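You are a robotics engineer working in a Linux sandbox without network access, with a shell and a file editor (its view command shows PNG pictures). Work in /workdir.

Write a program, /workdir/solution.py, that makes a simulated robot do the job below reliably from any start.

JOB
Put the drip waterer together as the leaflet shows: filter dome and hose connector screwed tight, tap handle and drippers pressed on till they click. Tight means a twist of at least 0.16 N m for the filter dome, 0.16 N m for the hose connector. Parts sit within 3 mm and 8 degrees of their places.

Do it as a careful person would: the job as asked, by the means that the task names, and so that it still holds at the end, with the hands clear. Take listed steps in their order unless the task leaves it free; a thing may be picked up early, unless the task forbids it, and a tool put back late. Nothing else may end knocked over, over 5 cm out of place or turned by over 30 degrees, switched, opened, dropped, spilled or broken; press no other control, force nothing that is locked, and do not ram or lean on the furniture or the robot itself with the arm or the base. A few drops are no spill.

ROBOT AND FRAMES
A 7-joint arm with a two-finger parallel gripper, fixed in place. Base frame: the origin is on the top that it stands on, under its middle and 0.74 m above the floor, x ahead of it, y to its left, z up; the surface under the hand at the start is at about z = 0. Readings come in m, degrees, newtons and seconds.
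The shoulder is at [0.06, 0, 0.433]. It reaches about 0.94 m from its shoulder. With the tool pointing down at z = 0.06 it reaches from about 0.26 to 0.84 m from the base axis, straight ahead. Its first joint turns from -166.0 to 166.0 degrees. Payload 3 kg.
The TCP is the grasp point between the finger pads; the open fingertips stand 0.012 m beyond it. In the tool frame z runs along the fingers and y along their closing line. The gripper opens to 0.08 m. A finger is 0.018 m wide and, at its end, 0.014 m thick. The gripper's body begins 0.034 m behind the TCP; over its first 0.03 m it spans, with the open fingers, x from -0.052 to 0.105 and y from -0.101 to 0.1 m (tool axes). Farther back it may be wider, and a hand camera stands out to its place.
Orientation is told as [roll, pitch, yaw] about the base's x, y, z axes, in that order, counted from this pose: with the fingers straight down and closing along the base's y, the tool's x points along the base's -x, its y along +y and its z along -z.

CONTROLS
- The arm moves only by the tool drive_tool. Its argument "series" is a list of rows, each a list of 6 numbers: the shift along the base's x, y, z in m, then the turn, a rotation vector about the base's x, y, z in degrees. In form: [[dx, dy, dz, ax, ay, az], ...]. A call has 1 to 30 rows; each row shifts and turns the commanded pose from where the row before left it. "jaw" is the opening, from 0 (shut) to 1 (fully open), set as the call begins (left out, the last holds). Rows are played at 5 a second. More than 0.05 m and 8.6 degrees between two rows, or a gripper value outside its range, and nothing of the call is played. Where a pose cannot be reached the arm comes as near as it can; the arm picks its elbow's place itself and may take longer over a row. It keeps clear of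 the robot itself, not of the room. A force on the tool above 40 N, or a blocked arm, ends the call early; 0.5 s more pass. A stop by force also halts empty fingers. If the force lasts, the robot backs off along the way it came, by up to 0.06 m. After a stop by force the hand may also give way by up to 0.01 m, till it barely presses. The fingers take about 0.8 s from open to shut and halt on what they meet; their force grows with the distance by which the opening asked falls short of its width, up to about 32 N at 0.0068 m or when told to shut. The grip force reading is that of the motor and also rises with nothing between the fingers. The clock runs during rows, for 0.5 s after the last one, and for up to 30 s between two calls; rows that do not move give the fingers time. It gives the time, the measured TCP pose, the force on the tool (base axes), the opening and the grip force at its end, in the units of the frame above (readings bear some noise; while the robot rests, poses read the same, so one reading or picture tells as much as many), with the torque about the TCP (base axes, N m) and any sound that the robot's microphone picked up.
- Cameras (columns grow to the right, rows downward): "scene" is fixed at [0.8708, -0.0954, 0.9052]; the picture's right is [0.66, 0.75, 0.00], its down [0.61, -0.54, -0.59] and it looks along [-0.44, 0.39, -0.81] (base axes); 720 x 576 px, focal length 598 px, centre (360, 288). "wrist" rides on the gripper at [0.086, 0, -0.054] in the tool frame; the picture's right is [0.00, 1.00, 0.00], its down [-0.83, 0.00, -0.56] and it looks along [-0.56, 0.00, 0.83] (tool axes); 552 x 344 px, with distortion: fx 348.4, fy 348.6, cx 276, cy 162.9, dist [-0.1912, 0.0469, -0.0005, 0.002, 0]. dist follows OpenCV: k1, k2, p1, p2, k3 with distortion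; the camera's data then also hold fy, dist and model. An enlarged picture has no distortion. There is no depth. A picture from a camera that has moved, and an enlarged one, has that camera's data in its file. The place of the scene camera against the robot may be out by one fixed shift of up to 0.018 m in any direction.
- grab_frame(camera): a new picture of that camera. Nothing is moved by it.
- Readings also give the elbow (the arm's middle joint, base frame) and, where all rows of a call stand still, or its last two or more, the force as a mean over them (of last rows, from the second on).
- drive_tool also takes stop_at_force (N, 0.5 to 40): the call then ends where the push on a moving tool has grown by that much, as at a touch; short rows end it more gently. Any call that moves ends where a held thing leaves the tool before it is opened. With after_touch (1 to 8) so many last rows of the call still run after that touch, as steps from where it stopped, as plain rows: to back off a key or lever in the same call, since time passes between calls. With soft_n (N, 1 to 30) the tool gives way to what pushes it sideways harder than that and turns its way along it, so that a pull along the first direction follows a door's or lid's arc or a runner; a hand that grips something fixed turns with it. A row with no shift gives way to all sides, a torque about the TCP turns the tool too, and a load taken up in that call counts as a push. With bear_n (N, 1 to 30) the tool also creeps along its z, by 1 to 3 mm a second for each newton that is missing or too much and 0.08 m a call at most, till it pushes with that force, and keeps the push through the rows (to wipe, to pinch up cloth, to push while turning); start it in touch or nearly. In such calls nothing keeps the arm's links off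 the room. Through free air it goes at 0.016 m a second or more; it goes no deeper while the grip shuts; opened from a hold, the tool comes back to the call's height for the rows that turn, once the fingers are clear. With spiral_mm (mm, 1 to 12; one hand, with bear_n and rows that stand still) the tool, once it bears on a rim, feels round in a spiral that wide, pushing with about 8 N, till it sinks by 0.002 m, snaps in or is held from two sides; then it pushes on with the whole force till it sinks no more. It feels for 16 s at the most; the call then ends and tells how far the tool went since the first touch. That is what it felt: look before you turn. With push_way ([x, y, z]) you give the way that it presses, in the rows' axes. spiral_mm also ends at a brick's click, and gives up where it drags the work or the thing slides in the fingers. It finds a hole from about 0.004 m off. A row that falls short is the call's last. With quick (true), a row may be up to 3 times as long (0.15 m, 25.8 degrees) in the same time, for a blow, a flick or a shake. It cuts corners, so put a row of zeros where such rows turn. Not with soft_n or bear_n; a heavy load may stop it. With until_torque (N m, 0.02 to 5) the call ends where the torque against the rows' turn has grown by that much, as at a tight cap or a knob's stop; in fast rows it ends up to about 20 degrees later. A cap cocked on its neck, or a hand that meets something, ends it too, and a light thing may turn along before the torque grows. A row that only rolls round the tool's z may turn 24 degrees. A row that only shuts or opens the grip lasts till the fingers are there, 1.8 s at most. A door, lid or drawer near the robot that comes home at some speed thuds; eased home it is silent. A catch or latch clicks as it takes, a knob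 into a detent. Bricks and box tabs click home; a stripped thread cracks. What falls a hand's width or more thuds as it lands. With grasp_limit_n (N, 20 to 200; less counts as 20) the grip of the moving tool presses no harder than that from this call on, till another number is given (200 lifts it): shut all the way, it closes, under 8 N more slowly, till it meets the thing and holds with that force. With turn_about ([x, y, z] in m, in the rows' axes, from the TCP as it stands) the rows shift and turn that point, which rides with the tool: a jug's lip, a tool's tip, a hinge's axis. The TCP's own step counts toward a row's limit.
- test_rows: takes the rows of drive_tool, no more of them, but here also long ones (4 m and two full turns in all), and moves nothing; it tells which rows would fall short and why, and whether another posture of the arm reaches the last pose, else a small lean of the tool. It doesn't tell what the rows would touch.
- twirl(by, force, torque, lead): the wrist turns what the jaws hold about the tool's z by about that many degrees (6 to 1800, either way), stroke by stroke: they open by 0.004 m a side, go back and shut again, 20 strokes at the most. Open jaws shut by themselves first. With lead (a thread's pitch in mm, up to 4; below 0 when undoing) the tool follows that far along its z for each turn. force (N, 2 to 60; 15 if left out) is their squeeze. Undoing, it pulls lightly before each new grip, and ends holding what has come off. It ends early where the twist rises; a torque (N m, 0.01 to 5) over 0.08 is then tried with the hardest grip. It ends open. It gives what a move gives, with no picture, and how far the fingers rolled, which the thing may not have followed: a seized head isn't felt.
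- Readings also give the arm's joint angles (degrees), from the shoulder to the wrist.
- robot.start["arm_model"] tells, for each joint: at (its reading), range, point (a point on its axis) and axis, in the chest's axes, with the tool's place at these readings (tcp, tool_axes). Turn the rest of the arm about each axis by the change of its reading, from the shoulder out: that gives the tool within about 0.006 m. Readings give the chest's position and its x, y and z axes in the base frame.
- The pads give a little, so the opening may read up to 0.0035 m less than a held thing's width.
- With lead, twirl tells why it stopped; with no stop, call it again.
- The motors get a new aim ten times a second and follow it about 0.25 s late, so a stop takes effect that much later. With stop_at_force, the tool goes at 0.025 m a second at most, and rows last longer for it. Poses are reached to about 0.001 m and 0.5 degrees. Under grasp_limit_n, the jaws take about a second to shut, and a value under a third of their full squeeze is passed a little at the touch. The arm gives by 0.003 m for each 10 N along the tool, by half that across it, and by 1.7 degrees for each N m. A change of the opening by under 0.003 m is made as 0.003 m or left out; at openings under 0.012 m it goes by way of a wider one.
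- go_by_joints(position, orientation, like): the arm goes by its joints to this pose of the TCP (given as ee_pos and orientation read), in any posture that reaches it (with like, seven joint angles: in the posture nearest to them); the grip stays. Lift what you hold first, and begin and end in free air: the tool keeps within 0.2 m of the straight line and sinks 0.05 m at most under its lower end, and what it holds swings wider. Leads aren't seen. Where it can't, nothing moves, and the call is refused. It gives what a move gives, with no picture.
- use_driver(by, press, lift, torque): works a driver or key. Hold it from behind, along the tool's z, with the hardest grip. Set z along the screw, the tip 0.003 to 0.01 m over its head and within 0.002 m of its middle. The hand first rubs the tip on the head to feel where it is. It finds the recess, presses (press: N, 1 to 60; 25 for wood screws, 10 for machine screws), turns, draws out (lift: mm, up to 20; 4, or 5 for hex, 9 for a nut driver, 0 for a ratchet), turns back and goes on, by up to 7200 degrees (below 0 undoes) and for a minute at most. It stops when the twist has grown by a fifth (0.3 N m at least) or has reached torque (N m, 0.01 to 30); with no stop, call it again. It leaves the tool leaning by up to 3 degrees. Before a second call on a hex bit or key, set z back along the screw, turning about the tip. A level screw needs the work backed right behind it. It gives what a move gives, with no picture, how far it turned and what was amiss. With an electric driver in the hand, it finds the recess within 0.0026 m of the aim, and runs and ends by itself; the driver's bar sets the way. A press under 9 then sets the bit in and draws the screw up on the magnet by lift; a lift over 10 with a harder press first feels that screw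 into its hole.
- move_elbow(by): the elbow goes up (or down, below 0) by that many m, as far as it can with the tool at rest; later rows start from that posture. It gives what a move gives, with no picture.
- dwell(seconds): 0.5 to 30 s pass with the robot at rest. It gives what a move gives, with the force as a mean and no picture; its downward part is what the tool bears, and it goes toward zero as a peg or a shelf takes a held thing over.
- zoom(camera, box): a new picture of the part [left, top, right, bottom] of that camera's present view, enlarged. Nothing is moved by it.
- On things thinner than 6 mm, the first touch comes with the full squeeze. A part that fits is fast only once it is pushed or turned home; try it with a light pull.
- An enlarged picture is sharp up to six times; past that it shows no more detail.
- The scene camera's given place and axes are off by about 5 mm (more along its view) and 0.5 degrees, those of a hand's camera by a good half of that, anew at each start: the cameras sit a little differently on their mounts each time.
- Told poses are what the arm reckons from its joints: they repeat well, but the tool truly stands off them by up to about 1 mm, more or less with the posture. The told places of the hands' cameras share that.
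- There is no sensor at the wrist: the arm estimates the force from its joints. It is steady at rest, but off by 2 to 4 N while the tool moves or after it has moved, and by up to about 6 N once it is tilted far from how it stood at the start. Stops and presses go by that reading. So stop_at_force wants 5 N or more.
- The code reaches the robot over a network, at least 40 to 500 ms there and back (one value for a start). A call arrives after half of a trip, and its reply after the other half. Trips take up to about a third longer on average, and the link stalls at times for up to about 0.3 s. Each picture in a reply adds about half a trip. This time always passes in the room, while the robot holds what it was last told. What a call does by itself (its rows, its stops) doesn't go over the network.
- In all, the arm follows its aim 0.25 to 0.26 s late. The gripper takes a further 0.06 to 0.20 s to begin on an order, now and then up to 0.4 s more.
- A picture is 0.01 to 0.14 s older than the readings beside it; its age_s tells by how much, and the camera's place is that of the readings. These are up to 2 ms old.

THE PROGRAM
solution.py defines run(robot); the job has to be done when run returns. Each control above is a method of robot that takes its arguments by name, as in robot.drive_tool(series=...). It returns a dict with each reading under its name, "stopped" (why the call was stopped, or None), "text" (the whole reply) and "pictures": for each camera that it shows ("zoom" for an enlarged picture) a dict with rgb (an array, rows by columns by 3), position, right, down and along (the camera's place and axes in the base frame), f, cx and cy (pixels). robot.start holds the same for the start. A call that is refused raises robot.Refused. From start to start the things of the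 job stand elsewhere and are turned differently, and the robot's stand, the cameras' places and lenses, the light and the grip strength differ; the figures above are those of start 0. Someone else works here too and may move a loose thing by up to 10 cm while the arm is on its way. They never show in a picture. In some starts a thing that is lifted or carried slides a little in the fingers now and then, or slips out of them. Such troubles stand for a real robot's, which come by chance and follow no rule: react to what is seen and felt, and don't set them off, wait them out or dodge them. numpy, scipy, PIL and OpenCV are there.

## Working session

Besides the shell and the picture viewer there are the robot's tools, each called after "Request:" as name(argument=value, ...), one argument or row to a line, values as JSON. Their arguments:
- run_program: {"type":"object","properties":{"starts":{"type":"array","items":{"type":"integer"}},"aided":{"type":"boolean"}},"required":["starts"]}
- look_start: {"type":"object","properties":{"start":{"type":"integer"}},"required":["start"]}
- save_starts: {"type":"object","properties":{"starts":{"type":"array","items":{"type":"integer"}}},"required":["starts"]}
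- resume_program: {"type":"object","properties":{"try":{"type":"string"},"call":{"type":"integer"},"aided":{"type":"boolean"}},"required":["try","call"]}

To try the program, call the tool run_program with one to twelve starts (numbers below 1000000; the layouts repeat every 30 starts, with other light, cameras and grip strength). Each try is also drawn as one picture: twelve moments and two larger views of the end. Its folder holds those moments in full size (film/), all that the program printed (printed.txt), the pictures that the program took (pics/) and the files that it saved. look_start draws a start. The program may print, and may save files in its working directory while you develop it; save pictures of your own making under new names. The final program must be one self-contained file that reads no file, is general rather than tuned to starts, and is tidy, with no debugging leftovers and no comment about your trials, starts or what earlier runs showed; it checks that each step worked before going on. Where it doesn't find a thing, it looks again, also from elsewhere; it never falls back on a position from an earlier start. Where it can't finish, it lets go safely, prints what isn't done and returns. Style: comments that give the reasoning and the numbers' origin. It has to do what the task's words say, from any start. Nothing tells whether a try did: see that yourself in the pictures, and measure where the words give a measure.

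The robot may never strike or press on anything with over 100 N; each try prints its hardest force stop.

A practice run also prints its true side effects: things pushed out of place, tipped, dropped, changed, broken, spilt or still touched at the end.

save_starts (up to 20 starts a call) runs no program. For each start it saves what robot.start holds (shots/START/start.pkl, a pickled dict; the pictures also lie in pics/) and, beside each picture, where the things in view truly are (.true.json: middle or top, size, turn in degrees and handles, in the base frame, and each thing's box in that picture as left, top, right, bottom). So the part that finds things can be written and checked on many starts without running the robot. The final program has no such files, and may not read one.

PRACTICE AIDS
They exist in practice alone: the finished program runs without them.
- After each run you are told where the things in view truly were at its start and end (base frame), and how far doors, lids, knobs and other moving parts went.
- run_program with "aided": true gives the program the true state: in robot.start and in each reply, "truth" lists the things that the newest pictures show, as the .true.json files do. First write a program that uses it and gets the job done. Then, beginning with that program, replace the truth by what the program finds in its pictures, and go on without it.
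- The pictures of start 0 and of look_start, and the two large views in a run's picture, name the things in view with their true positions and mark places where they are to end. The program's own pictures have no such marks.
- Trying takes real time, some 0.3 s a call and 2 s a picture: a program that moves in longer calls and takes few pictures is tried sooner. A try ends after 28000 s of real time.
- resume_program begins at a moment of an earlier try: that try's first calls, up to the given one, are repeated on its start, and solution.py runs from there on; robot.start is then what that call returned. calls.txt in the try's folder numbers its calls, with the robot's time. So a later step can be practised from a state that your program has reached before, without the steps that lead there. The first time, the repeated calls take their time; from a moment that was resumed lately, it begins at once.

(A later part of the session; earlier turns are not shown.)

```bash
cd /workdir && cat src/e_see.py src/f_things.py
```

```text
# ---------------------------------------------------------------------------
# Pictures, colours, and fitting a known shape to its outline.
# ---------------------------------------------------------------------------

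def ramp(value, none, full):
    return np.clip((value - none) / (full - none), 0, 1)


# How well a pixel suits a colour, from 0 to 1. The picture is balanced so that the mat is a
# neutral grey of brightness v = 1; a = log(red / green) and b = log(blue / green). The limits lie
# midway between the things' measured colours: wood (0.25, -0.35), brass (0.3, -1.2), the handle
# (0.7, -0.7), red (1.0, -0.05), green (-0.7, -0.6), the dome (-0.2, 0.25), the base plate (-0.2, -0.1),
# white (0.04, 0.02) and black (0.04, 0.07).
COLOURS = {
    "red": lambda a, b, v: np.minimum(ramp(a, 0.35, 0.7), ramp(b + 0.42 * a, -0.06, 0.06)),
    "orange": lambda a, b, v: np.minimum(ramp(a + 0.22 * b, 0.2, 0.4), ramp(b + 0.42 * a, 0.06, -0.06)),
    "yellow": lambda a, b, v: np.minimum(ramp(-b - a, 0.15, 0.5), ramp(a, -0.25, -0.05)),
    "green": lambda a, b, v: np.minimum(ramp(-a, 0.25, 0.55), ramp(-b, 0.2, 0.45)),
    # Over wood the dome's clear wall is only grey.
    "blue": lambda a, b, v: 0.7 * ramp(b - 0.6 * a, 0.08, 0.22) + 0.3 * ramp(b - 0.6 * a, -0.45, -0.15),
    "black": lambda a, b, v: ramp(v, 1.0, 0.65) * ramp(b + a / 2, 0.01, 0.06) * ramp(np.hypot(a - 0.04, b - 0.07), 0.16, 0.1),
    "white": lambda a, b, v: ramp(v + 6 * np.minimum(a, 0.05), 1.15, 1.55) * ramp(np.hypot(a - 0.04, b - 0.02), 0.14, 0.08),
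    "plate": lambda a, b, v: np.minimum(ramp(-a, 0.05, 0.15), ramp(v, 0.95, 0.8)) * (b < 0.03) * (a > -0.45),
    "dark": lambda a, b, v: ramp(v, 1.4, 0.7),
}


class Picture:
    """An undistorted picture. `told` is its camera's pose as told, `pose` as we believe it."""

    def __init__(self, raw, correction=np.eye(4), mat=None, opening=None, tool=None):
        self.told = frame(np.c_[raw["right"], raw["down"], raw["along"]], 1000 * np.array(raw["position"]))
        self.pose = self.told @ correction
        self.f, self.centre = raw["f"], np.array([raw["cx"], raw["cy"]]) - 0.5
        self.raw = cv2.GaussianBlur(np.asarray(raw["rgb"], np.float32), (0, 0), 0.9)
        self.size = self.raw.shape[:2]
        self.opening, self.tool = opening, tool
        self.balance(np.median(self.raw, (0, 1)).mean() * np.ones(3) if mat is None else mat)

    def balance(self, mat):
        self.rgb = self.raw / np.float32(mat)
        logs = np.log(self.rgb + 0.065)       # the offset calms the grain in dark pixels
        self.tones = logs[..., 0] - logs[..., 1], logs[..., 2] - logs[..., 1], self.rgb.mean(-1)
        self.maps = {}

    def colour(self, name):
        if name not in self.maps:
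            self.maps[name] = COLOURS[name](*self.tones).astype(np.float32)
        return self.maps[name]

    def lens(self, points):
        """Pixels of points that are told in the camera's axes."""
        return self.f * points[..., :2] / np.maximum(points[..., 2:], 1.0) + self.centre

    def pixels(self, points):
        return self.lens(place(inv(self.pose), points))

    def scale(self, point):
        """Pixels for each millimetre at the point."""
        return self.f / max(1.0, at(inv(self.pose), *point)[2])

    def on_level(self, pixels, z):
        rays = (pixels - self.centre) / self.f @ self.pose[:3, :2].T + self.pose[:3, 2]
        return self.pose[:3, 3] + rays * (z - self.pose[2, 3]) / np.minimum(rays[..., 2:], -1e-3)

    def inside(self, pixels, border=0):
        return ((pixels >= border) & (pixels <= np.array(self.size[::-1]) - 1 - border)).all(-1)

    def sample(self, image, pixels):
        return map_coordinates(image, [pixels[..., 1], pixels[..., 0]], order=1, mode="nearest")

    def paint(self, pieces, view):
        """The mask of convex pieces whose frame stands at `view` in the camera's axes."""
        mask = np.zeros(self.size, np.uint8)
        for piece in pieces:
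            points = place(view, piece)
            if (points[:, 2] > 5).sum() >= 3:
                corners = np.clip(self.lens(points[points[:, 2] > 5]), -8000, 8000)
                cv2.fillConvexPoly(mask, cv2.convexHull(np.rint(16 * corners).astype(np.int32)), 1, shift=4)
        return mask


def lathe(*profile, sides=32):
    """The convex solid that the (radius, height) pairs sweep round z."""
    a = np.arange(sides) * 2 * np.pi / sides
    return np.vstack([np.c_[r * np.cos(a), r * np.sin(a), np.full(sides, float(z))] for r, z in profile])


def brick(half_x, half_y, z0, z1, edge=0.0):
    """A box round z whose edges are rounded with the radius `edge`."""
    signs = np.stack(grid([-1, 1], [-1, 1], [-1, 1]), -1)
    ways = unit(np.stack(grid([0, 1], [0, 1], [0, 1]), -1)[1:].astype(float))
    corner = np.array([half_x, half_y, (z1 - z0) / 2]) - edge + edge * ways
    return np.unique((signs[:, None] * corner).reshape(-1, 3), axis=0) + [0, 0, (z0 + z1) / 2]


def grown(mask, pixels):
    return cv2.dilate(mask, np.ones((2 * int(pixels) + 1,) * 2, np.uint8))


@dataclass
class Sight:
    """A shape in a picture. view(x) is its pose in the camera's axes, given the unknowns x."""
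    picture: Picture
    pieces: list
    colour: str
    view: object
    hidden: np.ndarray = None
    support: float = 0.0        # the share of the outline that lay on an edge in the last fit
    count: int = 0

    def outline(self, x):
        """Points of the shape on its visible outline, and the outward normals in the picture."""
        picture, view = self.picture, self.view(x)
        points, normals = [], []
        for piece in self.pieces:
            pixels = picture.lens(place(view, piece))
            hull = cv2.convexHull(pixels.astype(np.float32), returnPoints=False)[:, 0]
            sides = pixels[np.roll(hull, -1)] - pixels[hull]
            ends = np.cumsum(length(sides))
            marks = np.linspace(0, ends[-1], int(np.clip(ends[-1] / 4, 8, 200)), endpoint=False)
            i = np.searchsorted(ends, marks, side="right")
            share = 1 - (ends[i] - marks) / length(sides)[i]
            points.append(piece[hull[i]] + share[:, None] * (piece[np.roll(hull, -1)[i]] - piece[hull[i]]))
            normals.append(unit(sides[i, ::-1] * [1, -1]))
        points, normals = np.vstack(points), np.vstack(normals)
        pixels = picture.lens(place(view, points))
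        keep = picture.inside(pixels, 4) & (picture.sample(picture.paint(self.pieces, view), pixels + 2 * normals) == 0)
        if self.hidden is not None:
            keep &= picture.sample(self.hidden, pixels) == 0
        return points[keep], normals[keep]

    def edges(self, x, reach):
        """For points on the outline, where the edge of the colour lies within `reach` mm of each."""
        picture, view = self.picture, self.view(x)
        points, normals = self.outline(x)
        seen = place(view, points)
        mm = np.median(seen[:, 2]) / picture.f if len(points) else 1.0
        n = int(np.clip(reach / mm, 2, 60))
        offsets = np.arange(-n - 4, n + 5)
        lines = picture.lens(seen)[:, None] + offsets[:, None] * normals[:, None]
        colour = picture.sample(picture.colour(self.colour), lines)
        rgb = np.stack([picture.sample(picture.rgb[..., k], lines) for k in range(3)], -1)
        # The colour tells which edge it is; the steepest change of the picture tells just where.
        fall = (colour[:, :-8] + colour[:, 2:-6] - colour[:, 6:-2] - colour[:, 8:]) / 2
        slope = length(rgb[:, 2:] - rgb[:, :-2])
        merit = (np.maximum(fall, 0) + 0.04 * colour[:, 1:-7]) * np.sqrt(slope[:, 3:-3])
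        merit *= np.exp(-0.5 * (offsets[4:-4] / (n + 1)) ** 2)
        peak = (slope[:, 3:-3] >= slope[:, 2:-4]) & (slope[:, 3:-3] >= slope[:, 4:-2])
        row, k = np.arange(len(points)), np.argmax(merit * peak, 1)
        before, top, after = (slope[row, k + j] for j in (2, 3, 4))
        found = k - n + 0.5 * (after - before) / np.maximum(2 * top - before - after, 1e-6)
        weight = ramp((merit * peak)[row, k], 0.005, 0.1) * ramp(top, 0.02, 0.06)
        return points, normals, picture.lens(seen) + np.clip(found, -n - 1, n + 1)[:, None] * normals, weight, mm


def fit(sights, spread, reach, x=None):
    """The unknowns that lay the shapes' outlines on the pictures' edges.

    `spread` is how far from zero each unknown is expected to be, and `reach` how far off
    (in mm) the outlines may be at first. Returns the unknowns and their remaining spread.
    """
    spread = np.asarray(spread, float)
    x = np.zeros(len(spread)) if x is None else x.copy()
    for far in np.r_[np.geomspace(reach, 0.7, 5), 0.7]:
        found = [sight.edges(x, far) for sight in sights]

        def misses(x):
            return [np.sum((s.picture.lens(place(s.view(x), points)) - edge) * normals, -1) * mm
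                    for s, (points, normals, edge, _, mm) in zip(sights, found)]

        # Neighbouring points share their errors, so an outline counts as 40 points of 0.15 mm at most.
        trust = np.concatenate([w * min(1.0, 40 / max(len(w), 1)) / max(0.15, 0.5 * mm) ** 2 for *_, w, mm in found])
        soft = np.concatenate([np.full(len(w), max(far / 3, 0.8 * mm)) for *_, w, mm in found])
        r = np.concatenate(misses(x))
        J = np.stack([(np.concatenate(misses(x + 0.01 * e)) - r) / 0.01 for e in np.eye(len(x))], -1)
        dx = np.zeros(len(x))
        for _ in range(4):
            w = trust / (1 + ((r + J @ dx) / soft) ** 2) ** 2
            H = J.T @ (w[:, None] * J) + np.diag(spread ** -2)
            dx = -np.linalg.solve(H, J.T @ (w * r) + x / spread ** 2)
        x = x + dx
    for sight, miss, (*_, w, mm) in zip(sights, misses(x), found):
        sight.count = len(w)
        sight.support = float(np.mean((np.abs(miss) < max(0.45, mm)) * np.minimum(1, 3 * w))) if len(w) else 0.0
    return x, np.sqrt(np.diag(np.linalg.inv(H)))


# ---------------------------------------------------------------------------
# The things of the job. Sizes were measured in close pictures of the hand's camera.
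# The manifold's frame lies on the table under its middle: x runs from the inlet to the
# last outlet, and y points to the leaflet.
# ---------------------------------------------------------------------------

MAT_TOP, BODY_TOP = 8.0, 50.0
INLET_X, TAP_X, FILTER_X = -145.0, -88.0, -20.0
OUTLET_X = 46.0 + 35.0 * np.arange(4)
INLET = [lathe((10, 50), (10, 59.5), (8.6, 61)) + [INLET_X, 0, 0]]
TAP = [place(shift(TAP_X) @ turn("z", 30), lathe((10.9, 50), (10.9, 55), sides=6)),
       brick(3.2, 3.2, 55, 67) + [TAP_X, 0, 0]]
OUTLETS = [[lathe((2.9, 50), (2.9, 57.7), (1.8, 61), sides=16) + [x, 0, 0]] for x in OUTLET_X]
BORE = [lathe((12.5, 69)) + [FILTER_X, 0, 0]]
BRASS = INLET + TAP + sum(OUTLETS, [])

MAT = box((-400, 400), (-160, 170), (-50, MAT_TOP))
TABLE = box((-2000, 2000), (-2000, 2000), (-200, 0))
BASE_PLATE = box((-180, 180), (-45, 45), (0, 18))
CORNER_STOPS = [box(sorted((160 * i, 188 * i)), sorted((26 * j, 53 * j)), (0, 18)) for i in (-1, 1) for j in (-1, 1)]
BODY = [box((-166, 166), (-17, 17), (0, BODY_TOP)), post(27.5, 0, 55, FILTER_X), post(18.5, 0, 69, FILTER_X)]
FITTINGS = [post(10, 0, 61, INLET_X), post(11, 0, 55, TAP_X), post(5, 0, 67, TAP_X)] + [post(3, 0, 61, x) for x in OUTLET_X]
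RING_RAILS = [box((x - 3, x + 3), (22, 98), (0, 18)) for x in (-264, -236)]
RING_REST = box((-267, -233), (22, 98), (0, 18))
# The leaflet leans back by 30 degrees from y = 180 to the window sill; the wall is behind it.
LEAFLET = [Block(shift(0, 180) @ turn("x", -30) @ shift(0, 40, 150), np.array([210.0, 40.0, 160.0])),
           box((-210, 210), (180, 380), (0, 4))]
WALL = [box((-2000, 2000), (330, 900), (245, 300)), box((-2000, 2000), (380, 900), (0, 2000))]


UPRIGHT, UPSIDE_DOWN = (0, 0), (180, 0)


@dataclass
class Hold:
    """A way to pinch a part: along which of its axes, how high up, and how wide it is there."""
    axis: str
    height: float
    width: float
    backs: tuple = (0, 3, 6)        # how far the TCP may stay behind that point
    final: bool = True              # whether the part can be mounted in this hold
    out: float = 0.0                # how far the pinch is from the part's axis

    @property
    def opening(self):
        """7 mm to spare on each side; inside the ring there is room for 4."""
        return self.width + (8 if self.out else 14)


@dataclass(eq=False)
class Part:
    """A loose part. Its frame lies in the middle of the face that is down once it is mounted."""
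    name: str
    colour: str
    pieces: list            # convex pieces that make up its outline
    blocks: list            # its bulk, for keeping clear of it
    rests: list             # turns about its x and y that it can come to rest in
    holds: list
    seat: tuple             # x and z of its frame on the manifold, and z of the top of what it goes on
    joint: str              # "laid", "pushed", "screwed" or "clicked"
    pitch: float = 0.0      # of its thread; both threads take three turns
    lean: float = 5.0       # it settles when let go with this tilt: two thirds of what tips it over
    drop: float = 0.0       # how far over its seat it has to be let go
    over: float = 0.0       # the top of anything higher that it has to pass over on its way down
    push: tuple = None      # the height of the face that fingertips can press on, and their opening for it
    tone: float = None      # its log(red / green), where another part has a like colour
    cap: list = None        # the piece that alone shows its colour from afar
    round: bool = True
    convex: bool = False    # see-through, latticed or a ring: its patch of colour is taken by the hull
    pose: np.ndarray = None
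    sure: float = 0.0       # how well the last sighting bore that pose out, from 0 to 1
    mounted: bool = False

    def __post_init__(self):
        self.points = np.vstack(self.pieces)
        self.rim = self.seat[2] - self.seat[1]
        self.rise = max(self.seat[2], self.over) - self.seat[1]
        self.patch = [self.points] if self.convex else self.pieces
        self.outline = self.patch if self.joint == "laid" else self.pieces
        self.height = self.points[:, 2].max()
        self.radius = length(self.points[:, :2]).max()
        self.skin = np.vstack([block.skin(9) for block in self.blocks])

    def middle(self, T=None):
        return at(self.pose if T is None else T, z=self.height / 2)

    def resting(self, rest, yaw, x, y, level):
        """Its pose in that rest, with its middle over (x, y) and its lowest point at z = level."""
        T = turn("x", rest[0]) @ turn("y", rest[1]) @ shift(z=-self.height / 2)
        return shift(x, y, level - place(T, self.points)[:, 2].min()) @ turn("z", yaw) @ T

    def tilt(self, T=None):
        return angle((self.pose if T is None else T)[..., :3, 2], UP)

    def nudged(self, T, x):
        """The pose T shifted by x[:3] and turned by x[3:6] about the part's middle."""
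        middle = self.middle(T)
        return shift(*middle) @ step(x) @ shift(*-middle) @ T

    def skewed(self, T, yaw):
        return self.nudged(T, np.r_[np.zeros(5), yaw])


def make_parts():
    """The parts in the order of the leaflet's steps 2 to 7."""
    sector = np.array([(r * np.cos(a), r * np.sin(a), z) for r in (19.5, 27) for a in (0, np.pi / 12) for z in (0, 5)])
    ring = [place(turn("z", a), sector) for a in range(0, 360, 15)]
    cartridge = [lathe((11, 0), (12, 1), (12, 47), (11, 48))]       # both ends are alike
    dome = [lathe((25.3, 0), (25.3, 17.6)), lathe((22.3, 17.6), (22.3, 55.5), (20.9, 57.7), (13, 59.4), (4, 60))]
    connector = [lathe((15.6, 0), (15.6, 17), (13, 20.5)), lathe((8.2, 20.5), (8.2, 28.5)),
                 lathe((6.6, 28.5), (6.6, 32.5)), lathe((6.6, 32), (7.8, 33), (7.8, 39), (5.8, 43))]
    handle = [brick(8, 8, 0, 12, 0.6), brick(24, 6, 12, 28, 3)]
    dripper = [lathe((9.4, 0), (9.4, 19.5), (3.3, 22)), lathe((3.3, 22), (2.6, 27.3), sides=12),
               lathe((2.6, 27.3), (3.3, 28), (1.8, 33), sides=12)]
    parts = [
        Part("sealing ring", "red", ring, [post(27, 0, 5)], [UPRIGHT],
             [Hold("x", 2.5, 9, (10.2,), out=22.5)], (FILTER_X, 55, 69), "laid", drop=15.5, convex=True),
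        Part("filter cartridge", "yellow", cartridge, [post(12, 0, 48)], [UPRIGHT, (90, 0)],
             [Hold("x", 40, 24, (0,)), Hold("x", 28, 24, final=False)], (FILTER_X, 55, 69), "pushed",
             lean=15, push=(48, 0), tone=0.16, cap=[lathe((12, 43), (12, 48))], convex=True),
        Part("filter dome", "blue", dome, [post(25.5, 0, 18), post(22.5, 18, 60)], [UPRIGHT, (95, 0)],
             [Hold("x", 40, 46, (0,))], (FILTER_X, 58.4, 69), "screwed", pitch=3.0, lean=25, over=103, convex=True),
        Part("hose connector", "yellow", connector, [post(16, 0, 20.5), post(8.2, 20.5, 43)], [UPRIGHT, (109, 0)],
             [Hold("x", 13, 31)], (INLET_X, 50.5, 61), "screwed", pitch=1.7, lean=33, tone=0.34),
        Part("tap handle", "orange", handle, [box((-8, 8), (-8, 8), (0, 12)), box((-24, 24), (-6, 6), (12, 28))],
             [UPRIGHT, (97, 0), UPSIDE_DOWN, (0, 37)],
             [Hold("x", 20, 48, (0, 3, 6, 9), final=False), Hold("z", 14, 28, (0, 3, 6, 9), final=False), Hold("y", 21, 12, (6,))],
             (TAP_X, 56, 67), "clicked", lean=15, push=(28, 0), round=False),
    ]
    for colour, x in zip(("red", "black", "green", "white"), OUTLET_X):
        parts.append(Part(f"{colour} dripper", colour, dripper, [post(9.5, 0, 21), post(3.3, 21, 33)],
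                          [UPRIGHT, (89, 0)], [Hold("x", 12, 18.8), Hold("z", 16.5, 33, final=False)],
                          (x, 50.5, 61), "clicked", lean=25, push=(21.5, 9)))
    return parts


def corners(blocks):
    return [block.skin(15 if block.round else 1e4) for block in blocks]


def find_manifold(picture):
    """The manifold's pose to some millimetres, from its dark green plate and its two big brass fittings."""
    cell = 5.0
    x, y = np.meshgrid(*[np.arange(-900, 900, cell)] * 2)

    def from_above(colour, z):
        points = np.stack([x, y, np.full_like(x, z)], -1)
        pixels = picture.pixels(points)
        shown = picture.inside(pixels) & (place(inv(picture.pose), points)[..., 2] > 50)
        return picture.sample(picture.colour(colour), pixels) * shown

    plate, brass = from_above("plate", 18), from_above("yellow", 57)
    brass = ramp(cv2.blur(brass, (3, 3)) - cv2.blur(brass, (11, 11)), 0, 0.4)
    brass = cv2.GaussianBlur(cv2.dilate(brass, np.ones((2, 2))), (0, 0), 0.8)
    u, v = np.meshgrid(*[cell * np.arange(-44, 45)] * 2)
    best = (0.0, None)
    for yaw in np.arange(0, 360, 1.5):
        c, s = np.cos(np.radians(yaw)), np.sin(np.radians(yaw))
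        # The body hides the plate's middle, so only the rim counts, against what lies round it.
        outside = np.maximum(np.abs(c * u + s * v) - 180, np.abs(c * v - s * u) - 45)
        rim, around = (outside > -15) & (outside <= 0), (outside > 0) & (outside < 25)
        match = cv2.filter2D(plate, -1, np.float32(rim / rim.sum() - 2 * around / around.sum()))
        for along in (INLET_X, TAP_X):
            move = np.float32([[1, 0, -along * c / cell], [0, 1, -along * s / cell]])
            match = match * (0.6 + 0.4 * cv2.warpAffine(brass, move, brass.shape))
        match *= (y * c - x * s > 100) & (np.hypot(x, y) < 800)       # in reach, and facing the robot
        k = np.unravel_index(np.argmax(match), match.shape)
        if match[k] > best[0]:
            best = (match[k], shift(x[k], y[k]) @ turn("z", yaw))
    log("manifold score", float(best[0]) * 100)  # DEV
    return best[1] if best[0] > 0.18 else None


def blobs(picture, part, hidden):
    """Filled masks of the patches that have the part's colour."""
    mask = np.uint8((picture.colour(part.colour) > 0.5) & (hidden == 0))
    gap = int(np.clip(picture.f / 170, 1, 9)) if part.convex else 1
    closed = cv2.morphologyEx(mask, cv2.MORPH_CLOSE, cv2.getStructuringElement(cv2.MORPH_ELLIPSE, (2 * gap + 1,) * 2))
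    if part.colour in ("black", "white", "blue"):       # drops shadow lines, edges of the mat and grain
        closed = cv2.morphologyEx(closed, cv2.MORPH_OPEN, np.ones((3, 3), np.uint8))
    outlines = cv2.findContours(closed, cv2.RETR_EXTERNAL, cv2.CHAIN_APPROX_SIMPLE)[0]
    for outline in sorted(outlines, key=cv2.contourArea, reverse=True)[:25]:
        if cv2.contourArea(outline) > 25:
            blob = np.zeros_like(mask)
            cv2.fillPoly(blob, [cv2.convexHull(outline) if part.convex else outline], 1)
            yield blob


def centroid(mask):
    m = cv2.moments(mask, True)
    return np.array([m["m10"], m["m01"]]) / max(m["m00"], 1), m["m00"]


def guesses(picture, part, blob, level):
    """Resting poses that explain the blob, as (overlap, pose). level(point) is the ground's z."""
    middle, area = centroid(blob)
    spot = picture.on_level(middle, MAT_TOP + 12)
    typical = picture.scale(spot) ** 2 * part.radius * (2 * part.height if part.height > 10 else 3 * part.radius)
    if not 0.2 < area / typical < 2.0:
        return []
    doubt = 0.0
    if part.tone is not None:
        tone = np.median(picture.tones[0][(blob > 0) & (picture.colour(part.colour) > 0.5)])
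        doubt = 2.5 * max(0.0, abs(tone - part.tone) - 0.07)
    ground, found = level(spot), []
    for rest, outline in [(rest, part.patch) for rest in part.rests] + [(UPRIGHT, part.cap)] * bool(part.cap):
        plain = rest in (UPRIGHT, UPSIDE_DOWN)
        for yaw in [0] if plain and part.round else range(0, 180 if plain else 360, 15):
            T = part.resting(rest, yaw, 0, 0, ground)
            z = place(T, np.vstack(outline))[:, 2].mean()
            T = shift(*picture.on_level(middle, z)[:2]) @ T
            mask = picture.paint(outline, inv(picture.pose) @ T)
            off = middle - centroid(mask)[0]
            mask = np.roll(mask, np.rint(off[::-1]).astype(int), (0, 1))
            T = shift(*(picture.on_level(middle + off, z) - picture.on_level(middle, z))) @ T
            both = np.count_nonzero(mask & blob)
            # The cartridge and the dome are set out standing; many a lying pose has much the same outline.
            unlikely = 0.1 * (part.convex and not plain)
            found.append((both / (np.count_nonzero(mask) + area - both) - doubt - unlikely, T))
    return found
```

```bash
cd /workdir && cat src/g_bench.py src/h_eyes.py
```

```text
# ---------------------------------------------------------------------------
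# What is known of the bench, and finding the parts in a picture of it.
# ---------------------------------------------------------------------------

class Bench:
    def __init__(self, manifold):
        self.manifold = manifold
        self.parts = make_parts()
        self.held = self.grip = None      # the part in the hand, and the tool's pose in that part's frame

    def ground(self, point):
        """The height of what lies under the point: the rails, the manifold's plate, the mat or the table."""
        local = np.r_[at(inv(self.manifold), *point)[:2], 4.0]
        for block in (RING_REST, BASE_PLATE, MAT):
            if block.distance(local) < 0:
                return block.pose[2, 3] + block.half[2]
        return 0.0

    def obstacles(self, but=None, margin=0.0):
        """Everything but the part `but` and what the hand holds; loose parts count as `margin` bigger."""
        fixed = [TABLE, MAT, BASE_PLATE] + CORNER_STOPS + BODY + FITTINGS + RING_RAILS + LEAFLET + WALL
        blocks = [block.moved(self.manifold) for block in fixed]
        for part in self.parts:
            if part not in (but, self.held) and part.pose is not None:
                blocks += [block.moved(part.pose, 0.0 if part.mounted else margin) for block in part.blocks]
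        return blocks

    def loose(self, but=None):
        return [block.moved(part.pose) for part in self.parts for block in part.blocks
                if part.sure and not part.mounted and part not in (but, self.held)]

    def seat(self, part):
        return self.manifold @ shift(part.seat[0], 0, part.seat[1])

    def fingers(self, picture):
        """Where the fingers cover the picture."""
        pieces = [(piece + [0, picture.opening / 2, 0]) * [1, side, 1] for piece in corners(FINGER) for side in (1, -1)]
        return grown(picture.paint(pieces, inv(picture.pose) @ picture.tool), picture.f / 90)

    def clutter(self, picture, part=None):
        """Where the picture shows things that must not be taken for the part."""
        view = inv(picture.pose)
        mask = picture.paint(corners(BODY + FITTINGS + LEAFLET), view @ self.manifold)
        mask |= picture.paint(corners(STAND + TRUNK), view)
        for other in self.parts:
            if other is not part and (other.mounted or other is self.held):
                mask |= picture.paint([other.points], view @ other.pose)
        return grown(mask, picture.f / 120) | self.fingers(picture)

    def mat_colour(self, picture):
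        """The mat's colour in the picture, or None where little of it shows."""
        u, v = grid(np.arange(4, picture.size[1], 8), np.arange(4, picture.size[0], 8))
        x, y = place(inv(self.manifold), picture.on_level(np.c_[u, v], MAT_TOP)).T[:2]
        bare = (np.abs(x) < 390) & (np.abs(y - 5) < 155) & ((np.abs(x) > 195) | (np.abs(y) > 60))
        bare &= self.clutter(picture)[v, u] == 0
        return np.median(picture.raw[v[bare], u[bare]], 0) if bare.mean() > 0.15 else None

    def spot(self, picture, part):
        """Poses that the part may have in the picture, as (overlap, pose), the best first."""
        found, hidden = [], self.clutter(picture, part)
        fringe = grown(np.pad(hidden[1:-1, 1:-1], 1, constant_values=1), 2)
        for blob in blobs(picture, part, hidden):
            x, y, _ = at(inv(self.manifold), *picture.on_level(centroid(blob)[0], MAT_TOP + 12))
            if abs(x) < 600 and -450 < y < 380:
                cut = 0.15 * (blob & fringe).any()        # it may be the tip of something bigger
                found += [(overlap - cut, T) for overlap, T in guesses(picture, part, blob, self.ground)]
        for rival in self.parts:        # two parts of one colour can't both be the same patch
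            if rival.colour == part.colour and rival not in (part, self.held) and rival.sure:
                found = [(overlap, T) for overlap, T in found
                         if overlap > rival.sure or length(part.middle(T) - rival.middle()) > 22]
        return sorted(found, key=lambda guess: -guess[0])

    def shows(self, picture, part, T):
        """The share of the part's image at pose T that has its colour; None if that place is out of sight."""
        mask = picture.paint(part.pieces, inv(picture.pose) @ T) > 0
        open_view = mask & (self.clutter(picture, part) == 0)
        if not picture.inside(picture.pixels(place(T, part.skin))).all() or open_view.sum() <= 0.7 * mask.sum():
            return None
        return float(np.mean(picture.colour(part.colour)[open_view] > 0.5))

    def notice(self, picture):
        """Brings the loose parts' places up to date from a wide picture, as someone may have moved them."""
        for part in self.parts:
            if part.mounted or part is self.held:
                continue
            share = self.shows(picture, part, part.pose) if part.sure else None
            if share is not None and share < 0.1:
                log("   gone:", part.name)  # DEV
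                part.sure = 0.0
            for overlap, T in self.spot(picture, part)[:1]:
                # A second patch of the colour has to look very right to count against a known place.
                elsewhere = part.sure and share is None and length(part.middle(T) - part.middle()) > 25
                if overlap > max(0.45, min(part.sure, 0.78) if elsewhere else part.sure):
                    if part.pose is not None and length(part.middle(T) - part.middle()) > 25: log("   moved:", part.name, part.middle(), part.middle(T), overlap)  # DEV
                    part.pose, part.sure = T, overlap

    def refine(self, pictures, part, T, reach=3.0):
        """The pose near T that suits the part's outline in the pictures, and its support in each."""
        # Near the mat's edge a part may lie half on the table, 8 mm lower, and so at any slope.
        ways = 1.2 * max(part.radius, part.height / 2) * np.vstack([np.eye(3)[:2], -np.eye(3)[:2]])
        spread = [3, 3, 0.7, 2, 2, 10] if abs(T[2, 2]) < 0.99 else [3, 3, 0.4, 0.2, 0.2, 10]
        if len({self.ground(part.middle(T) + way) for way in ways}) > 1:
            spread, reach = [4, 4, 4, 7, 7, 10], 1.7 * reach
        # The tool stands off its told pose a little differently at each picture.
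        sights = [Sight(picture, part.outline, part.colour,
                        lambda x, k=k, back=inv(picture.pose): back @ shift(*np.r_[x[6:], 0, 0, 0][3 * k:3 * k + 3]) @ part.nudged(T, x),
                        self.clutter(picture, part)) for k, picture in enumerate(pictures)]
        x, _ = fit(sights, spread + [0.5] * (3 * len(pictures) - 3), reach)
        show(f"refine {part.name}", sights, x)  # DEV
        return part.nudged(T, x), [sight.support * min(1.0, sight.count / 25) for sight in sights]

    def measure(self, pictures, part):
        """The part's pose from close pictures, or None. Rival guesses are told apart by their edges."""
        tried, best = [], (0.0, None)
        for overlap, T in sorted(sum((self.spot(picture, part) for picture in pictures), []), key=lambda guess: -guess[0]):
            if overlap < 0.4 or len(tried) == 5:
                break
            if all(length(d[:3]) > 6 or length(d[3:]) > 40 for d in (difference(T, other) for other in tried)):
                tried.append(T)
                T, supports = self.refine(pictures, part, T)
                log("   guess", part.name, overlap, np.array(supports), part.middle(T), part.tilt(T))  # DEV
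                if min(supports) > 0.5 and overlap / 2 + np.mean(supports) > best[0]:
                    best = (overlap / 2 + np.mean(supports), T)
        return best[1]


# ---------------------------------------------------------------------------
# Looking with the hand's camera.
# ---------------------------------------------------------------------------

# Spots on the manifold's frame to look at from high up: first the mat, then what lies round it.
SURVEY = [(0, -60), (-270, -60), (270, -60), (-270, 70), (270, 70), (0, 70)]
OUTSKIRTS = [(0, -260), (-280, -260), (280, -260), (-480, 0), (480, 0), (-380, 230), (380, 230)]


class Eyes:
    def __init__(self, arm):
        self.arm = arm
        self.lens = Picture(arm.robot.start["pictures"]["wrist"])
        self.mount = inv(arm.pose) @ self.lens.told
        self.correction = np.eye(4)
        self.mat = None
        self.bench = None

    def snap(self, point=None, field=None):
        """A picture: the whole view, or the part of it that is `field` mm wide at the point."""
        size = np.array(self.lens.size[::-1])
        middle, half = size / 2, size / 2
        if point is not None:
            seen = at(inv(self.arm.pose @ self.mount), *point)
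            half = half * np.clip(self.lens.f * field / max(seen[2], 1) / size[0], 1 / 6, 1)
            middle = np.clip(self.lens.lens(seen), half, size - half)
        raw = self.arm.robot.zoom(camera="wrist", box=[int(v) for v in np.r_[middle - half, middle + half]])
        picture = Picture(raw["pictures"]["zoom"], self.correction, self.mat, self.arm.opening, self.arm.pose)
        if self.bench and self.bench.held:
            self.bench.held.pose = self.arm.pose @ inv(self.bench.grip)
        mat = self.bench.mat_colour(picture) if self.bench else None
        if mat is not None:
            self.mat = mat
            picture.balance(mat)
        return picture

    def glance(self):
        picture = self.snap()
        self.bench.notice(picture)
        return picture

    def face(self, point, distance, azimuths, elevations, rolls=(0,), unlike=None, margin=20.0):
        """Brings the camera to look at the point, from the handiest of these directions. False if none will do."""
        arm, blocks = self.arm, self.bench.obstacles()
        azimuth, elevation, roll = grid(azimuths, elevations, rolls)
        camera = shift(*point) @ turn("z", azimuth) @ turn("y", -90 - elevation) @ turn("z", roll - 90) @ shift(z=-distance)
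        T = camera @ inv(self.mount)
        tilt = angle(T[:, :3, 2], -UP)
        ok = tilt < 62
        if unlike is not None:
            ok &= angle(camera[:, :3, 2], unlike) > 28
        tall = [block for block in blocks + STAND + TRUNK if block.distance(point) > 22]
        ok &= clearance(np.linspace(at(camera), point, 24).swapaxes(0, 1), tall) > 10
        ok[ok] = hand_clearance(T[ok], 80, blocks + STAND + TRUNK) > margin
        options = []
        for k in np.flatnonzero(ok):
            for q, cost in itertools.islice(arm.choices(T[k], blocks, margin), 1):
                options.append((cost + tilt[k] / 40, k, q))
        for _, _, q in sorted(options)[:3]:
            try:
                arm.travel(q, blocks, margin)
            except NoWay:
                continue
            arm.grip(80)        # takes the fingers out of the view and lets the arm come to rest
            return True
        return False

    def overlook(self, x, y, margin=20.0):
        """A wide view down on that spot of the manifold's frame. False if the camera can't get there."""
        point, yaw = at(self.bench.manifold, x, y, MAT_TOP), heading(self.bench.manifold[:2, 0])
        return (self.face(point, 380, yaw + np.array([-120, -90, -60]), [90, 78, 66], [0, 180, 20, -20], margin=margin)
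                or self.face(point, 380, np.arange(0, 360, 30), [75, 60, 45], [0, 180], margin=margin))

    def sweep(self):
        """Pictures in which the manifold may show: the first ones, then from a ring high round the shoulder."""
        arm = self.arm
        yield Picture(arm.robot.start["pictures"]["scene"])
        yield self.snap()
        bearing = heading(arm.pose[:2, 3])
        for swing in (0, -45, -90, 45, 90):
            T = turn("z", bearing + swing) @ shift(380, 0, 430) @ turn("y", -35) @ FINGERS_DOWN
            q, _ = next(arm.choices(T, [TABLE]), (None, None))
            if q is not None and abs(wrap(bearing + swing)) < 110:
                arm.travel(q, [TABLE.moved(shift(z=min(280, arm.pose[2, 3] - 40)))])
                arm.wait()
                yield self.snap()
                yield Picture(arm.robot.grab_frame(camera="scene")["pictures"]["scene"])

    def survey(self):
        """Finds the manifold and the parts, and learns how the camera really sits on the hand."""
        for picture in self.sweep():
            rough = find_manifold(picture)
            if rough is not None:
                self.bench = Bench(rough)
                # The scene camera may misplace things by 35 mm, so the first way keeps that much farther off.
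                better = find_manifold(self.snap()) if self.overlook(*SURVEY[0], margin=50.0) else None
                if better is not None:
                    self.bench.manifold = better
                    break
        else:
            raise Trouble("the manifold was not found")
        self.glance()
        for spot in SURVEY[1:] + OUTSKIRTS:
            if (spot in SURVEY or not all(part.sure for part in self.bench.parts)) and self.overlook(*spot):
                self.glance()
        for _ in range(3):
            if self.calibrate():
                return
        raise Trouble("the manifold could not be measured")

    def fittings(self, picture, view):
        """Sights of the manifold's bare brass fittings and of the filter's bore."""
        hidden = self.bench.fingers(picture)
        for part in self.bench.parts:
            if part.pose is not None:
                hidden |= grown(picture.paint([part.points], inv(picture.pose) @ part.pose), picture.f / 100)
        return [Sight(picture, BRASS, "yellow", view, hidden), Sight(picture, BORE, "dark", view, hidden)]

    def calibrate(self):
        """Fits the camera's seat on the hand and the manifold's pose together, to views from all round."""
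        manifold, pictures = self.bench.manifold, []
        for x, azimuth in ((-105, -90), (-105, -160), (-10, -120), (-10, -20), (95, -30), (95, -150)):
            point, azimuth = at(manifold, x, 0, 55), heading(manifold[:2, 0]) + azimuth
            if any(self.face(point, 170, azimuth + np.array([-wide, 0, wide]), [56, 70]) for wide in (20, 45)):
                self.glance()
                pictures.append(self.snap(point, 170))
        sights = []
        for k, picture in enumerate(pictures):
            sights += self.fittings(picture, lambda x, k=k, told=picture.told: inv(told @ step(x[:6]))
                                    @ shift(*x[10 + 3 * k:13 + 3 * k]) @ manifold @ shift(*x[6:9]) @ turn("z", x[9]))
        if len(pictures) < 4:
            return False
        # Spreads: the camera's seat as the robot's description tells, the manifold as found, the arm's 1 mm.
        spread = [3, 3, 3, 0.35, 0.35, 0.35, 6, 6, 0.4, 2] + [0.4] * (3 * len(pictures))
        x, _ = fit(sights, spread, 12)
        x, _ = fit(sights, spread, 4, x)
        log("calibration", x[:6], x[6:10], np.abs(x[10:]).max(), np.array([s.support for s in sights]))  # DEV
        self.correction = step(x[:6])
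        self.bench.manifold = manifold @ shift(*x[6:9]) @ turn("z", x[9])
        return np.median([sight.support for sight in sights[::2]]) > 0.55

    def search(self, part):
        """Wide views, nearest to where the part was last seen first, until it shows."""
        last = np.zeros(3) if part.pose is None else at(inv(self.bench.manifold), *part.middle())
        spots = sorted(SURVEY + OUTSKIRTS, key=lambda spot: length(spot - last[:2]))
        for spot in [last[:2]] + spots:
            if self.overlook(*spot):
                self.glance()
                if part.sure:
                    return
        raise Trouble(f"the {part.name} is nowhere to be seen")

    def locate(self, part):
        """Measures the loose part's pose from two sides, and returns the pictures."""
        for _ in range(4):
            if not part.sure:
                self.search(part)
            pictures = []
            while part.sure and len(pictures) < 2:
                point, unlike = part.middle(), pictures[0].pose[:3, 2] if pictures else None
                if not any(self.face(point, distance, np.arange(0, 360, 30), elevations, rolls, unlike) for distance, elevations, rolls
                           in ((190, [56, 70], [0]), (220, [35, 45, 60, 80], [0, 45, -45]), (300, [30, 45, 60, 80], [0, 90, -90, 180]))):
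                    break
                self.glance()
                if length(part.middle() - point) > 25:
                    pictures = []
                else:
                    pictures.append(self.snap(part.middle(), 150))
            T = self.bench.measure(pictures, part) if pictures and part.sure else None
            if T is not None:
                part.pose, part.sure = T, 1.0
                log("located", part.name, part.middle(), "tilt", part.tilt(), "heading", heading(T[:3, 2]))  # DEV
                return pictures
            part.sure = 0.0
        raise Trouble(f"the {part.name} could not be measured")

    def in_hand(self, over_seat):
        """The grip as a picture shows it, or None. Over the seat, the same picture corrects the manifold's place."""
        arm, bench, part, grip = self.arm, self.bench, self.bench.held, self.bench.grip
        arm.wait()
        T = arm.pose @ inv(grip)
        picture = self.snap(at(T) if over_seat else part.middle(T), 135)
        back = inv(picture.pose) @ arm.pose
        # Between flat pads a part can slide along them and swing about the closing line, and little else.
        spread = np.array([1.5, 0.6, 3, 1, 3, 1] if not part.holds[0].out else [1.5, 1, 2, 4, 4, 4])
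        sag = np.r_[-arm.pose[2, :3] * [1, 0, 1], 0, 0, 0]
        best = (0.4, None)
        for swung, slid in itertools.product((0, -7, 7, -15, 15), (0, 5, 10)):
            held = step(slid * sag) @ turn("y", swung) @ inv(grip)
            sight = Sight(picture, part.outline, part.colour, lambda x: back @ step(x) @ held, bench.fingers(picture))
            # Faint edges can feign a swing, so one counts only if it makes the outline fit much better.
            x = None
            for turning, reach in ((0.03, 3.5), (1, 1.5)):
                x, _ = fit([sight], spread * np.repeat([1, turning], 3), reach, x)
                support = sight.support * min(1.0, sight.count / 25)
                if support > best[0] + (0.12 if swung or turning == 1 else 0.05):
                    best = (support, step(x) @ held)
                    show(f"held {part.name}", [sight], x)  # DEV
            if best[0] > (0.75 if slid or swung else 0.55):
                break
        keep("lost", picture) if best[0] < 0.6 else 0  # DEV
        if best[1] is not None:
            log("in hand", part.name, best[0], difference(inv(grip), best[1]))  # DEV
            part.pose = arm.pose @ best[1]
        if over_seat:
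            manifold = bench.manifold
            sights = self.fittings(picture, lambda x: inv(picture.pose) @ manifold @ shift(*x))
            x, _ = fit(sights, [1, 1, 0.2], 3)
            show("seat", sights, x)  # DEV
            log("seat", x, sights[0].support, sights[0].count)  # DEV
            if sights[0].support > 0.5:
                bench.manifold = manifold @ shift(x[0], x[1])
        return None if best[1] is None else inv(best[1])

    def inspect(self, part):
        """The part's shift and turn from its seat, in the manifold's axes; None if it isn't on it."""
        bench, seat = self.bench, self.bench.seat(part)
        self.arm.wait()
        for azimuth in (None, -60, -120):
            if azimuth is not None and not self.face(part.middle(seat), 190, heading(seat[:2, 0]) + azimuth + np.array([-20, 0, 20]), [50, 65]):
                continue
            picture = self.snap(part.middle(seat), 135)
            view = inv(picture.pose)
            hidden = bench.fingers(picture)
            if part.joint == "laid":
                hidden |= picture.paint([lathe((19, 55), (19, 70))], view @ bench.manifold @ shift(FILTER_X))
            outline = part.cap or part.outline        # the cartridge's foot is out of sight in the bore
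            for other in bench.parts:
                if other.mounted and other.seat[0] != part.seat[0]:
                    hidden |= picture.paint(other.pieces, view @ other.pose)
            for height in (0, 5, 10):
                sight = Sight(picture, outline, part.colour, lambda x: view @ seat @ step(x), hidden)
                x, _ = fit([sight], [0.7, 0.7, 6, 2, 2, 4], 3.5, np.r_[0.0, 0, height, 0, 0, 0])
                show(f"seated {part.name}", [sight], x)  # DEV
                log("seated?", part.name, x, sight.support, sight.count)  # DEV
                if sight.support > 0.55 and sight.count > 25:
                    return x
        return None
```

```bash
cd /workdir && cat src/i_plan.py
```

```text
# ---------------------------------------------------------------------------
# Choosing how to take a part, where to set it down, and how to bring it to its seat.
# ---------------------------------------------------------------------------

STANDOFF = 40.0     # from where the hand goes straight in
STROKE = 90.0       # how far the hand turns a screwed part between two grips
HOVER = 16.0        # between a part's foot and what it is to go on


@dataclass
class Move:
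    """A pose of the tool, the posture from which it is reached in a straight line, and their cost."""
    tool: np.ndarray
    start: np.ndarray
    cost: float
    hold: Hold = None
    opening: float = None
    rest: tuple = None      # what the part is to be set down in; None if it goes to its seat
    skew: float = 0.0       # how far the closing fingers will swing it


def tight(room, enough):
    """A cost that grows as the room shrinks below `enough`."""
    return 2 * np.maximum(0, 1 - room / enough) ** 2


class Planner:
    def __init__(self, arm, bench):
        self.arm, self.bench = arm, bench
        self.whim = 0.0         # chance added to the costs, so that a new try need not repeat a failed one

    def cheapest(self, costs, work_out, most=60):
        """The best of the moves that work_out(k) gives, trying the k of least cost first."""
        costs, best = costs + self.whim * self.arm.random.uniform(size=len(costs)), None
        for tried, k in enumerate(np.argsort(costs)):
            if not np.isfinite(costs[k]) or (best is not None and (costs[k] + 0.4 > best.cost or tried > most)):
                break
            move = work_out(k)
            if move is not None:
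                move.cost += costs[k]
                best = move if best is None or move.cost < best.cost else best
        return best

    def reach(self, T, start, blocks, then=None, stroke=0.0):
        """The move from the pose `start` straight to T, if the arm can make it, go on to `then` and turn the hand."""
        best = None
        for q, cost in itertools.islice(self.arm.choices(T, blocks), 5):
            if best is not None and cost > best.cost:
                break
            ends = [follow(q, end) for end in (start, then) if end is not None]
            if all(end is not None and np.abs(end - q).max() < 40 for end in ends):
                ends = np.array(ends + [q + stroke * np.eye(7)[6]])
                cost += max(0.0, awkwardness(ends).max() - awkwardness(q))
                if joint_margin(ends).min() > 1 and arm_clearance(ends, blocks + STAND).min() > 6 and (best is None or cost < best.cost):
                    best = Move(T, ends[0], cost)
        return best

    def grips(self, part, T, hold, pitches, sides):
        """Poses of the tool in the part's frame for that hold, and their costs."""
        standing = abs(T[2, 2]) > 0.9
        spins = [0] if not part.round else np.arange(0, 360 if hold.out else 180, 15) if standing else [0, -12, 12, -24, 24]
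        spin, pitch, flip, back, side = grid(spins if hold.axis != "z" else [0], pitches, [0, 180], hold.backs, sides)
        level = heading(np.cross(T[2, :3], UP)) if part.round and not standing else 0.0
        along = {"x": turn("z", 90), "y": np.eye(4), "z": turn("x", 90)}[hold.axis]
        G = (turn("z", level + spin) @ shift(hold.out, 0, hold.height) @ along @ turn("y", pitch) @ FINGERS_DOWN
             @ turn("z", flip) @ shift(side, 0, -back))
        tool = T @ G
        tilt, slope = angle(tool[:, :3, 2], -UP), np.degrees(np.arcsin(np.abs(tool[:, 2, 1]).clip(0, 1)))
        keep = (tilt < 66) & (slope < 30)
        off_middle = (back - hold.backs[0]) / 12 + np.abs(side) / 12
        return G[keep], ((tilt / 60) ** 2 + slope / 15 + off_middle + (hold.axis == "z"))[keep]

    def settings(self, part, G, opening, rest, share=1.0):
        """For grips G, tool poses that set the part down on z = 0 in that rest; and costs, inf where none does."""
        up = part.resting(rest, 0, 0, 0, 0)[2, :3] @ G[:, :3, :3]         # in the tool's axes
        if part.round and rest[0] % 180:                                  # it may lie on any side
            axis = G[:, 2, :3]
            side = unit(np.cross(axis, [0, 1, 0]))
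            side = np.where(np.abs(axis[:, 1:2]) > 0.7, [0, 0, -1], side * -np.sign(side[:, 2:] + 1e-9))
            up = axis * np.cos(np.radians(rest[0])) + side * np.sin(np.radians(rest[0]))
        exact = np.degrees(np.arctan2(up[:, 0], -up[:, 2]))
        poses, costs = np.tile(np.eye(4), (len(G), 1, 1)), np.full(len(G), np.inf)
        most = part.lean if rest == UPRIGHT else 36.0       # on its side it settles from almost any tilt
        for lean in np.linspace(0, share * most, 5):
            tilt = exact - np.clip(exact, -lean, lean)
            todo = np.isinf(costs) & (np.abs(tilt) < 62) & (np.abs(up[:, 1]) < 0.45)
            if todo.any():
                T = (turn("y", tilt) @ FINGERS_DOWN @ turn("x", -np.degrees(np.arcsin(up[:, 1].clip(-1, 1)))))[todo]
                T = shift(z=-place(T @ inv(G[todo]), part.points)[..., 2].min(-1)) @ T
                room = hand_clearance(T, opening, [TABLE])
                poses[todo] = T
                costs[todo] = np.where(room > 1, (tilt[todo] / 60) ** 2 + 2 * (lean / most) ** 2 + tight(room, 4), np.inf)
        return poses, costs

    def pick(self, part, T, rest, spare):
        """The best way to take the part at pose T: for setting it down in `rest`, or else for mounting it."""
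        blocks = self.bench.obstacles(but=part, margin=2)
        own = [block.moved(T) for block in part.blocks]
        options = []
        for hold in part.holds:
            opening = hold.opening + spare
            if rest is None and not hold.final:
                continue
            if rest is None:
                G, costs = self.grips(part, T, hold, [0, -10, 10, -20, 20] if part.joint == "clicked" else [0], [0])
            else:
                G, costs = self.grips(part, T, hold, np.arange(-180, 180, 4), [-5, 0, 5])
                above = place(T @ G, finger_points(opening))[..., 2].min(-1) > self.bench.ground(part.middle(T)) - 8
                # Some of the lean is kept in hand, as the grip never comes out just as planned.
                G, costs = G[above], costs[above] + self.settings(part, G[above], hold.opening, rest, 0.75)[1]
            G, costs = G[costs < np.inf], costs[costs < np.inf]
            rooms = np.min([hand_clearance(T @ G @ shift(z=-back), opening, blocks + STAND + TRUNK) for back in (0, STANDOFF)], 0)
            rooms = np.minimum(rooms, clearance(place(T @ G, PALM_POINTS), own))
            options += [(cost + tight(room, 5), grip, hold) for cost, room, grip in zip(costs, rooms, G) if room > 0.4]

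        seatings = {}

        def work_out(k):
            _, grip, hold = options[k]
            move = self.reach(T @ grip, T @ grip @ shift(z=-STANDOFF), blocks, shift(z=15) @ T @ grip)
            if move is not None and rest is None:
                key = np.round(inv(grip)[:3, 2:], 2).tobytes()         # grips that differ only by a spin mount alike
                if key not in seatings:
                    seatings[key] = self.mount(part, grip, hold)
                if seatings[key] is None:
                    return None
                move.cost += seatings[key].cost
            if move is not None:
                move.hold, move.opening, move.rest = hold, hold.opening + spare, rest
            return move

        return self.cheapest(np.array([option[0] for option in options]), work_out)

    def mount(self, part, grip, hold):
        """The best way to bring the part, held in that grip, down on its seat."""
        blocks = self.bench.obstacles(but=part, margin=2)
        seat = self.bench.seat(part)
        T = seat @ shift(z=part.drop) @ turn("z", np.arange(0, 360, 15 if part.round else 180)) @ grip
        swings = (0, -STROKE / 2, -STROKE) if part.joint == "screwed" else (0,)
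        rooms = np.min([hand_clearance(seat @ turn("z", swing) @ inv(seat) @ T, hold.width + 7, blocks + STAND + TRUNK) for swing in swings], 0)
        rise = part.rise - part.drop + HOVER
        # The camera has to see the part's foot and the seat from where the hand hovers.
        eye = at(shift(z=rise) @ T, 86, 0, -54)
        mounted = [block.moved(other.pose) for other in self.bench.parts if other.mounted and other.seat[0] != part.seat[0] for block in other.blocks]
        blind = clearance(np.linspace(eye, at(seat, z=part.rise), 16).swapaxes(0, 1), mounted) < 3
        lengthwise = (T[:, :3, 0] @ seat[:3, 0]) ** 4         # then the part hides the fittings that tell where the seat is
        costs = np.where(rooms > 0.4, tight(rooms, 7) + 3 * blind + lengthwise, np.inf)
        return self.cheapest(costs, lambda k: self.reach(
            T[k], shift(z=rise) @ T[k], blocks, shift(z=STANDOFF) @ T[k], stroke=-swings[-1]))

    def push(self, part, home):
        """The pose with the fingertips on the mounted part: as at `home`, but as little tilted as there is room for."""
        top, opening = part.push
        blocks = self.bench.obstacles(but=part, margin=2) + STAND
        lean = np.degrees(np.arctan2(-home[2, 0], -home[2, 2]))
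        for share in (1, 0.5, 0):
            T = frame((home @ turn("y", share * lean))[:3, :3], at(self.bench.seat(part), z=top)) @ shift(z=-12)
            q = follow(self.arm.joints, shift(z=STANDOFF) @ T)
            if q is not None and arm_clearance(q, blocks) > 6 and hand_clearance(T, self.arm.opening, blocks + TRUNK) > 2:
                break
        return T

    def spots(self, part):
        """Free spots on the mat, and their costs: least near the part, where the arm works at ease."""
        x, y = grid(np.arange(-360, 361, 30), np.arange(-125, 141, 22))
        points = place(self.bench.manifold, np.c_[x, y, np.full(len(x), MAT_TOP + 16)])
        blocks = [block for block in self.bench.obstacles(but=part) if at(block.pose, z=block.half[2])[2] > MAT_TOP + 1]
        inside = np.minimum(MAT.half[0] - np.abs(x), MAT.half[1] - np.abs(y - MAT.pose[1, 3]))
        room = np.minimum(clearance(points[:, None], blocks + STAND, far=100), 1.3 * inside) - part.radius
        ease = length(points[:, :2] - SHOULDER[:2])
        costs = ((ease - 450) / 170) ** 2 + 2 * tight(room, 60) + length(points - part.middle()) / 300
        costs[room < 22] = np.inf
        chosen = []
        for k in np.argsort(costs):
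            if np.isfinite(costs[k]) and len(chosen) < 10 and all(length(points[k] - points[j]) > 45 for j in chosen):
                chosen.append(k)
        return points[chosen] * [1, 1, 0] + [0, 0, MAT_TOP], costs[chosen]

    def put(self, part, grip, hold, rest):
        """The best way to set the held part down in that rest, where its next step can be taken."""
        opening = hold.opening
        (pose,), (cost,) = self.settings(part, grip[None], opening, rest)
        if np.isinf(cost):
            return None
        blocks = self.bench.obstacles(but=part, margin=4)
        points, costs = self.spots(part)
        k, yaw = grid(np.arange(len(points)), np.arange(0, 360, 20))
        T = shift(*points[k].T) @ turn("z", yaw) @ shift(*-part.middle(pose @ inv(grip))[:2]) @ pose
        others = [block for block in blocks if at(block.pose, z=block.half[2])[2] > MAT_TOP + 1] + STAND + TRUNK
        rooms = np.min([hand_clearance(T @ shift(z=-back), opening, others) for back in (0, STANDOFF)], 0)
        costs = np.where(rooms > 5, costs[k] + tight(rooms, 20), np.inf)

        def work_out(k):
            move = self.reach(T[k], shift(z=25) @ T[k], blocks, T[k] @ shift(z=-STANDOFF))
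            if move is not None and (rest != UPRIGHT or not part.round):
                then = self.take(part, self.settled(part, T[k] @ inv(grip), rest), last_resort=False)
                if then is None:
                    return None
                move.cost += then.cost
            return move

        return self.cheapest(costs, work_out, most=60 if rest == UPRIGHT and part.round else 6)

    def settled(self, part, T, rest):
        """The pose that the part settles in when it is let go at T on the mat."""
        middle = part.middle(T)
        still = part.resting(rest, 0, 0, 0, 0)
        axis = 2 if rest[0] % 180 else 0
        return part.resting(rest, heading(T[:3, axis]) - heading(still[:3, axis]), middle[0], middle[1], MAT_TOP)

    def take(self, part, T, last_resort=True):
        """The pick that brings the part at pose T nearest to its seat."""
        standing = part.tilt(T) < 15
        aims = [(None, 0)] * int(standing) + [(UPRIGHT, 0)] * int(last_resort or not standing)
        if last_resort and len(part.rests) > 1:
            # Else it is first laid down where it is easier to take. At the end of the arm's reach the
            # hand has no choice of direction; then the closing fingers swing the part into line.
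            aims += [(part.rests[1], skew) for skew in (0, 12, -12, 24, -24, 36, -36)]
        for rest, skew in aims:
            move = self.pick(part, part.skewed(T, skew), rest, spare=abs(skew) / 3)
            if move is not None:
                move.skew = skew
                return move
        return None
```

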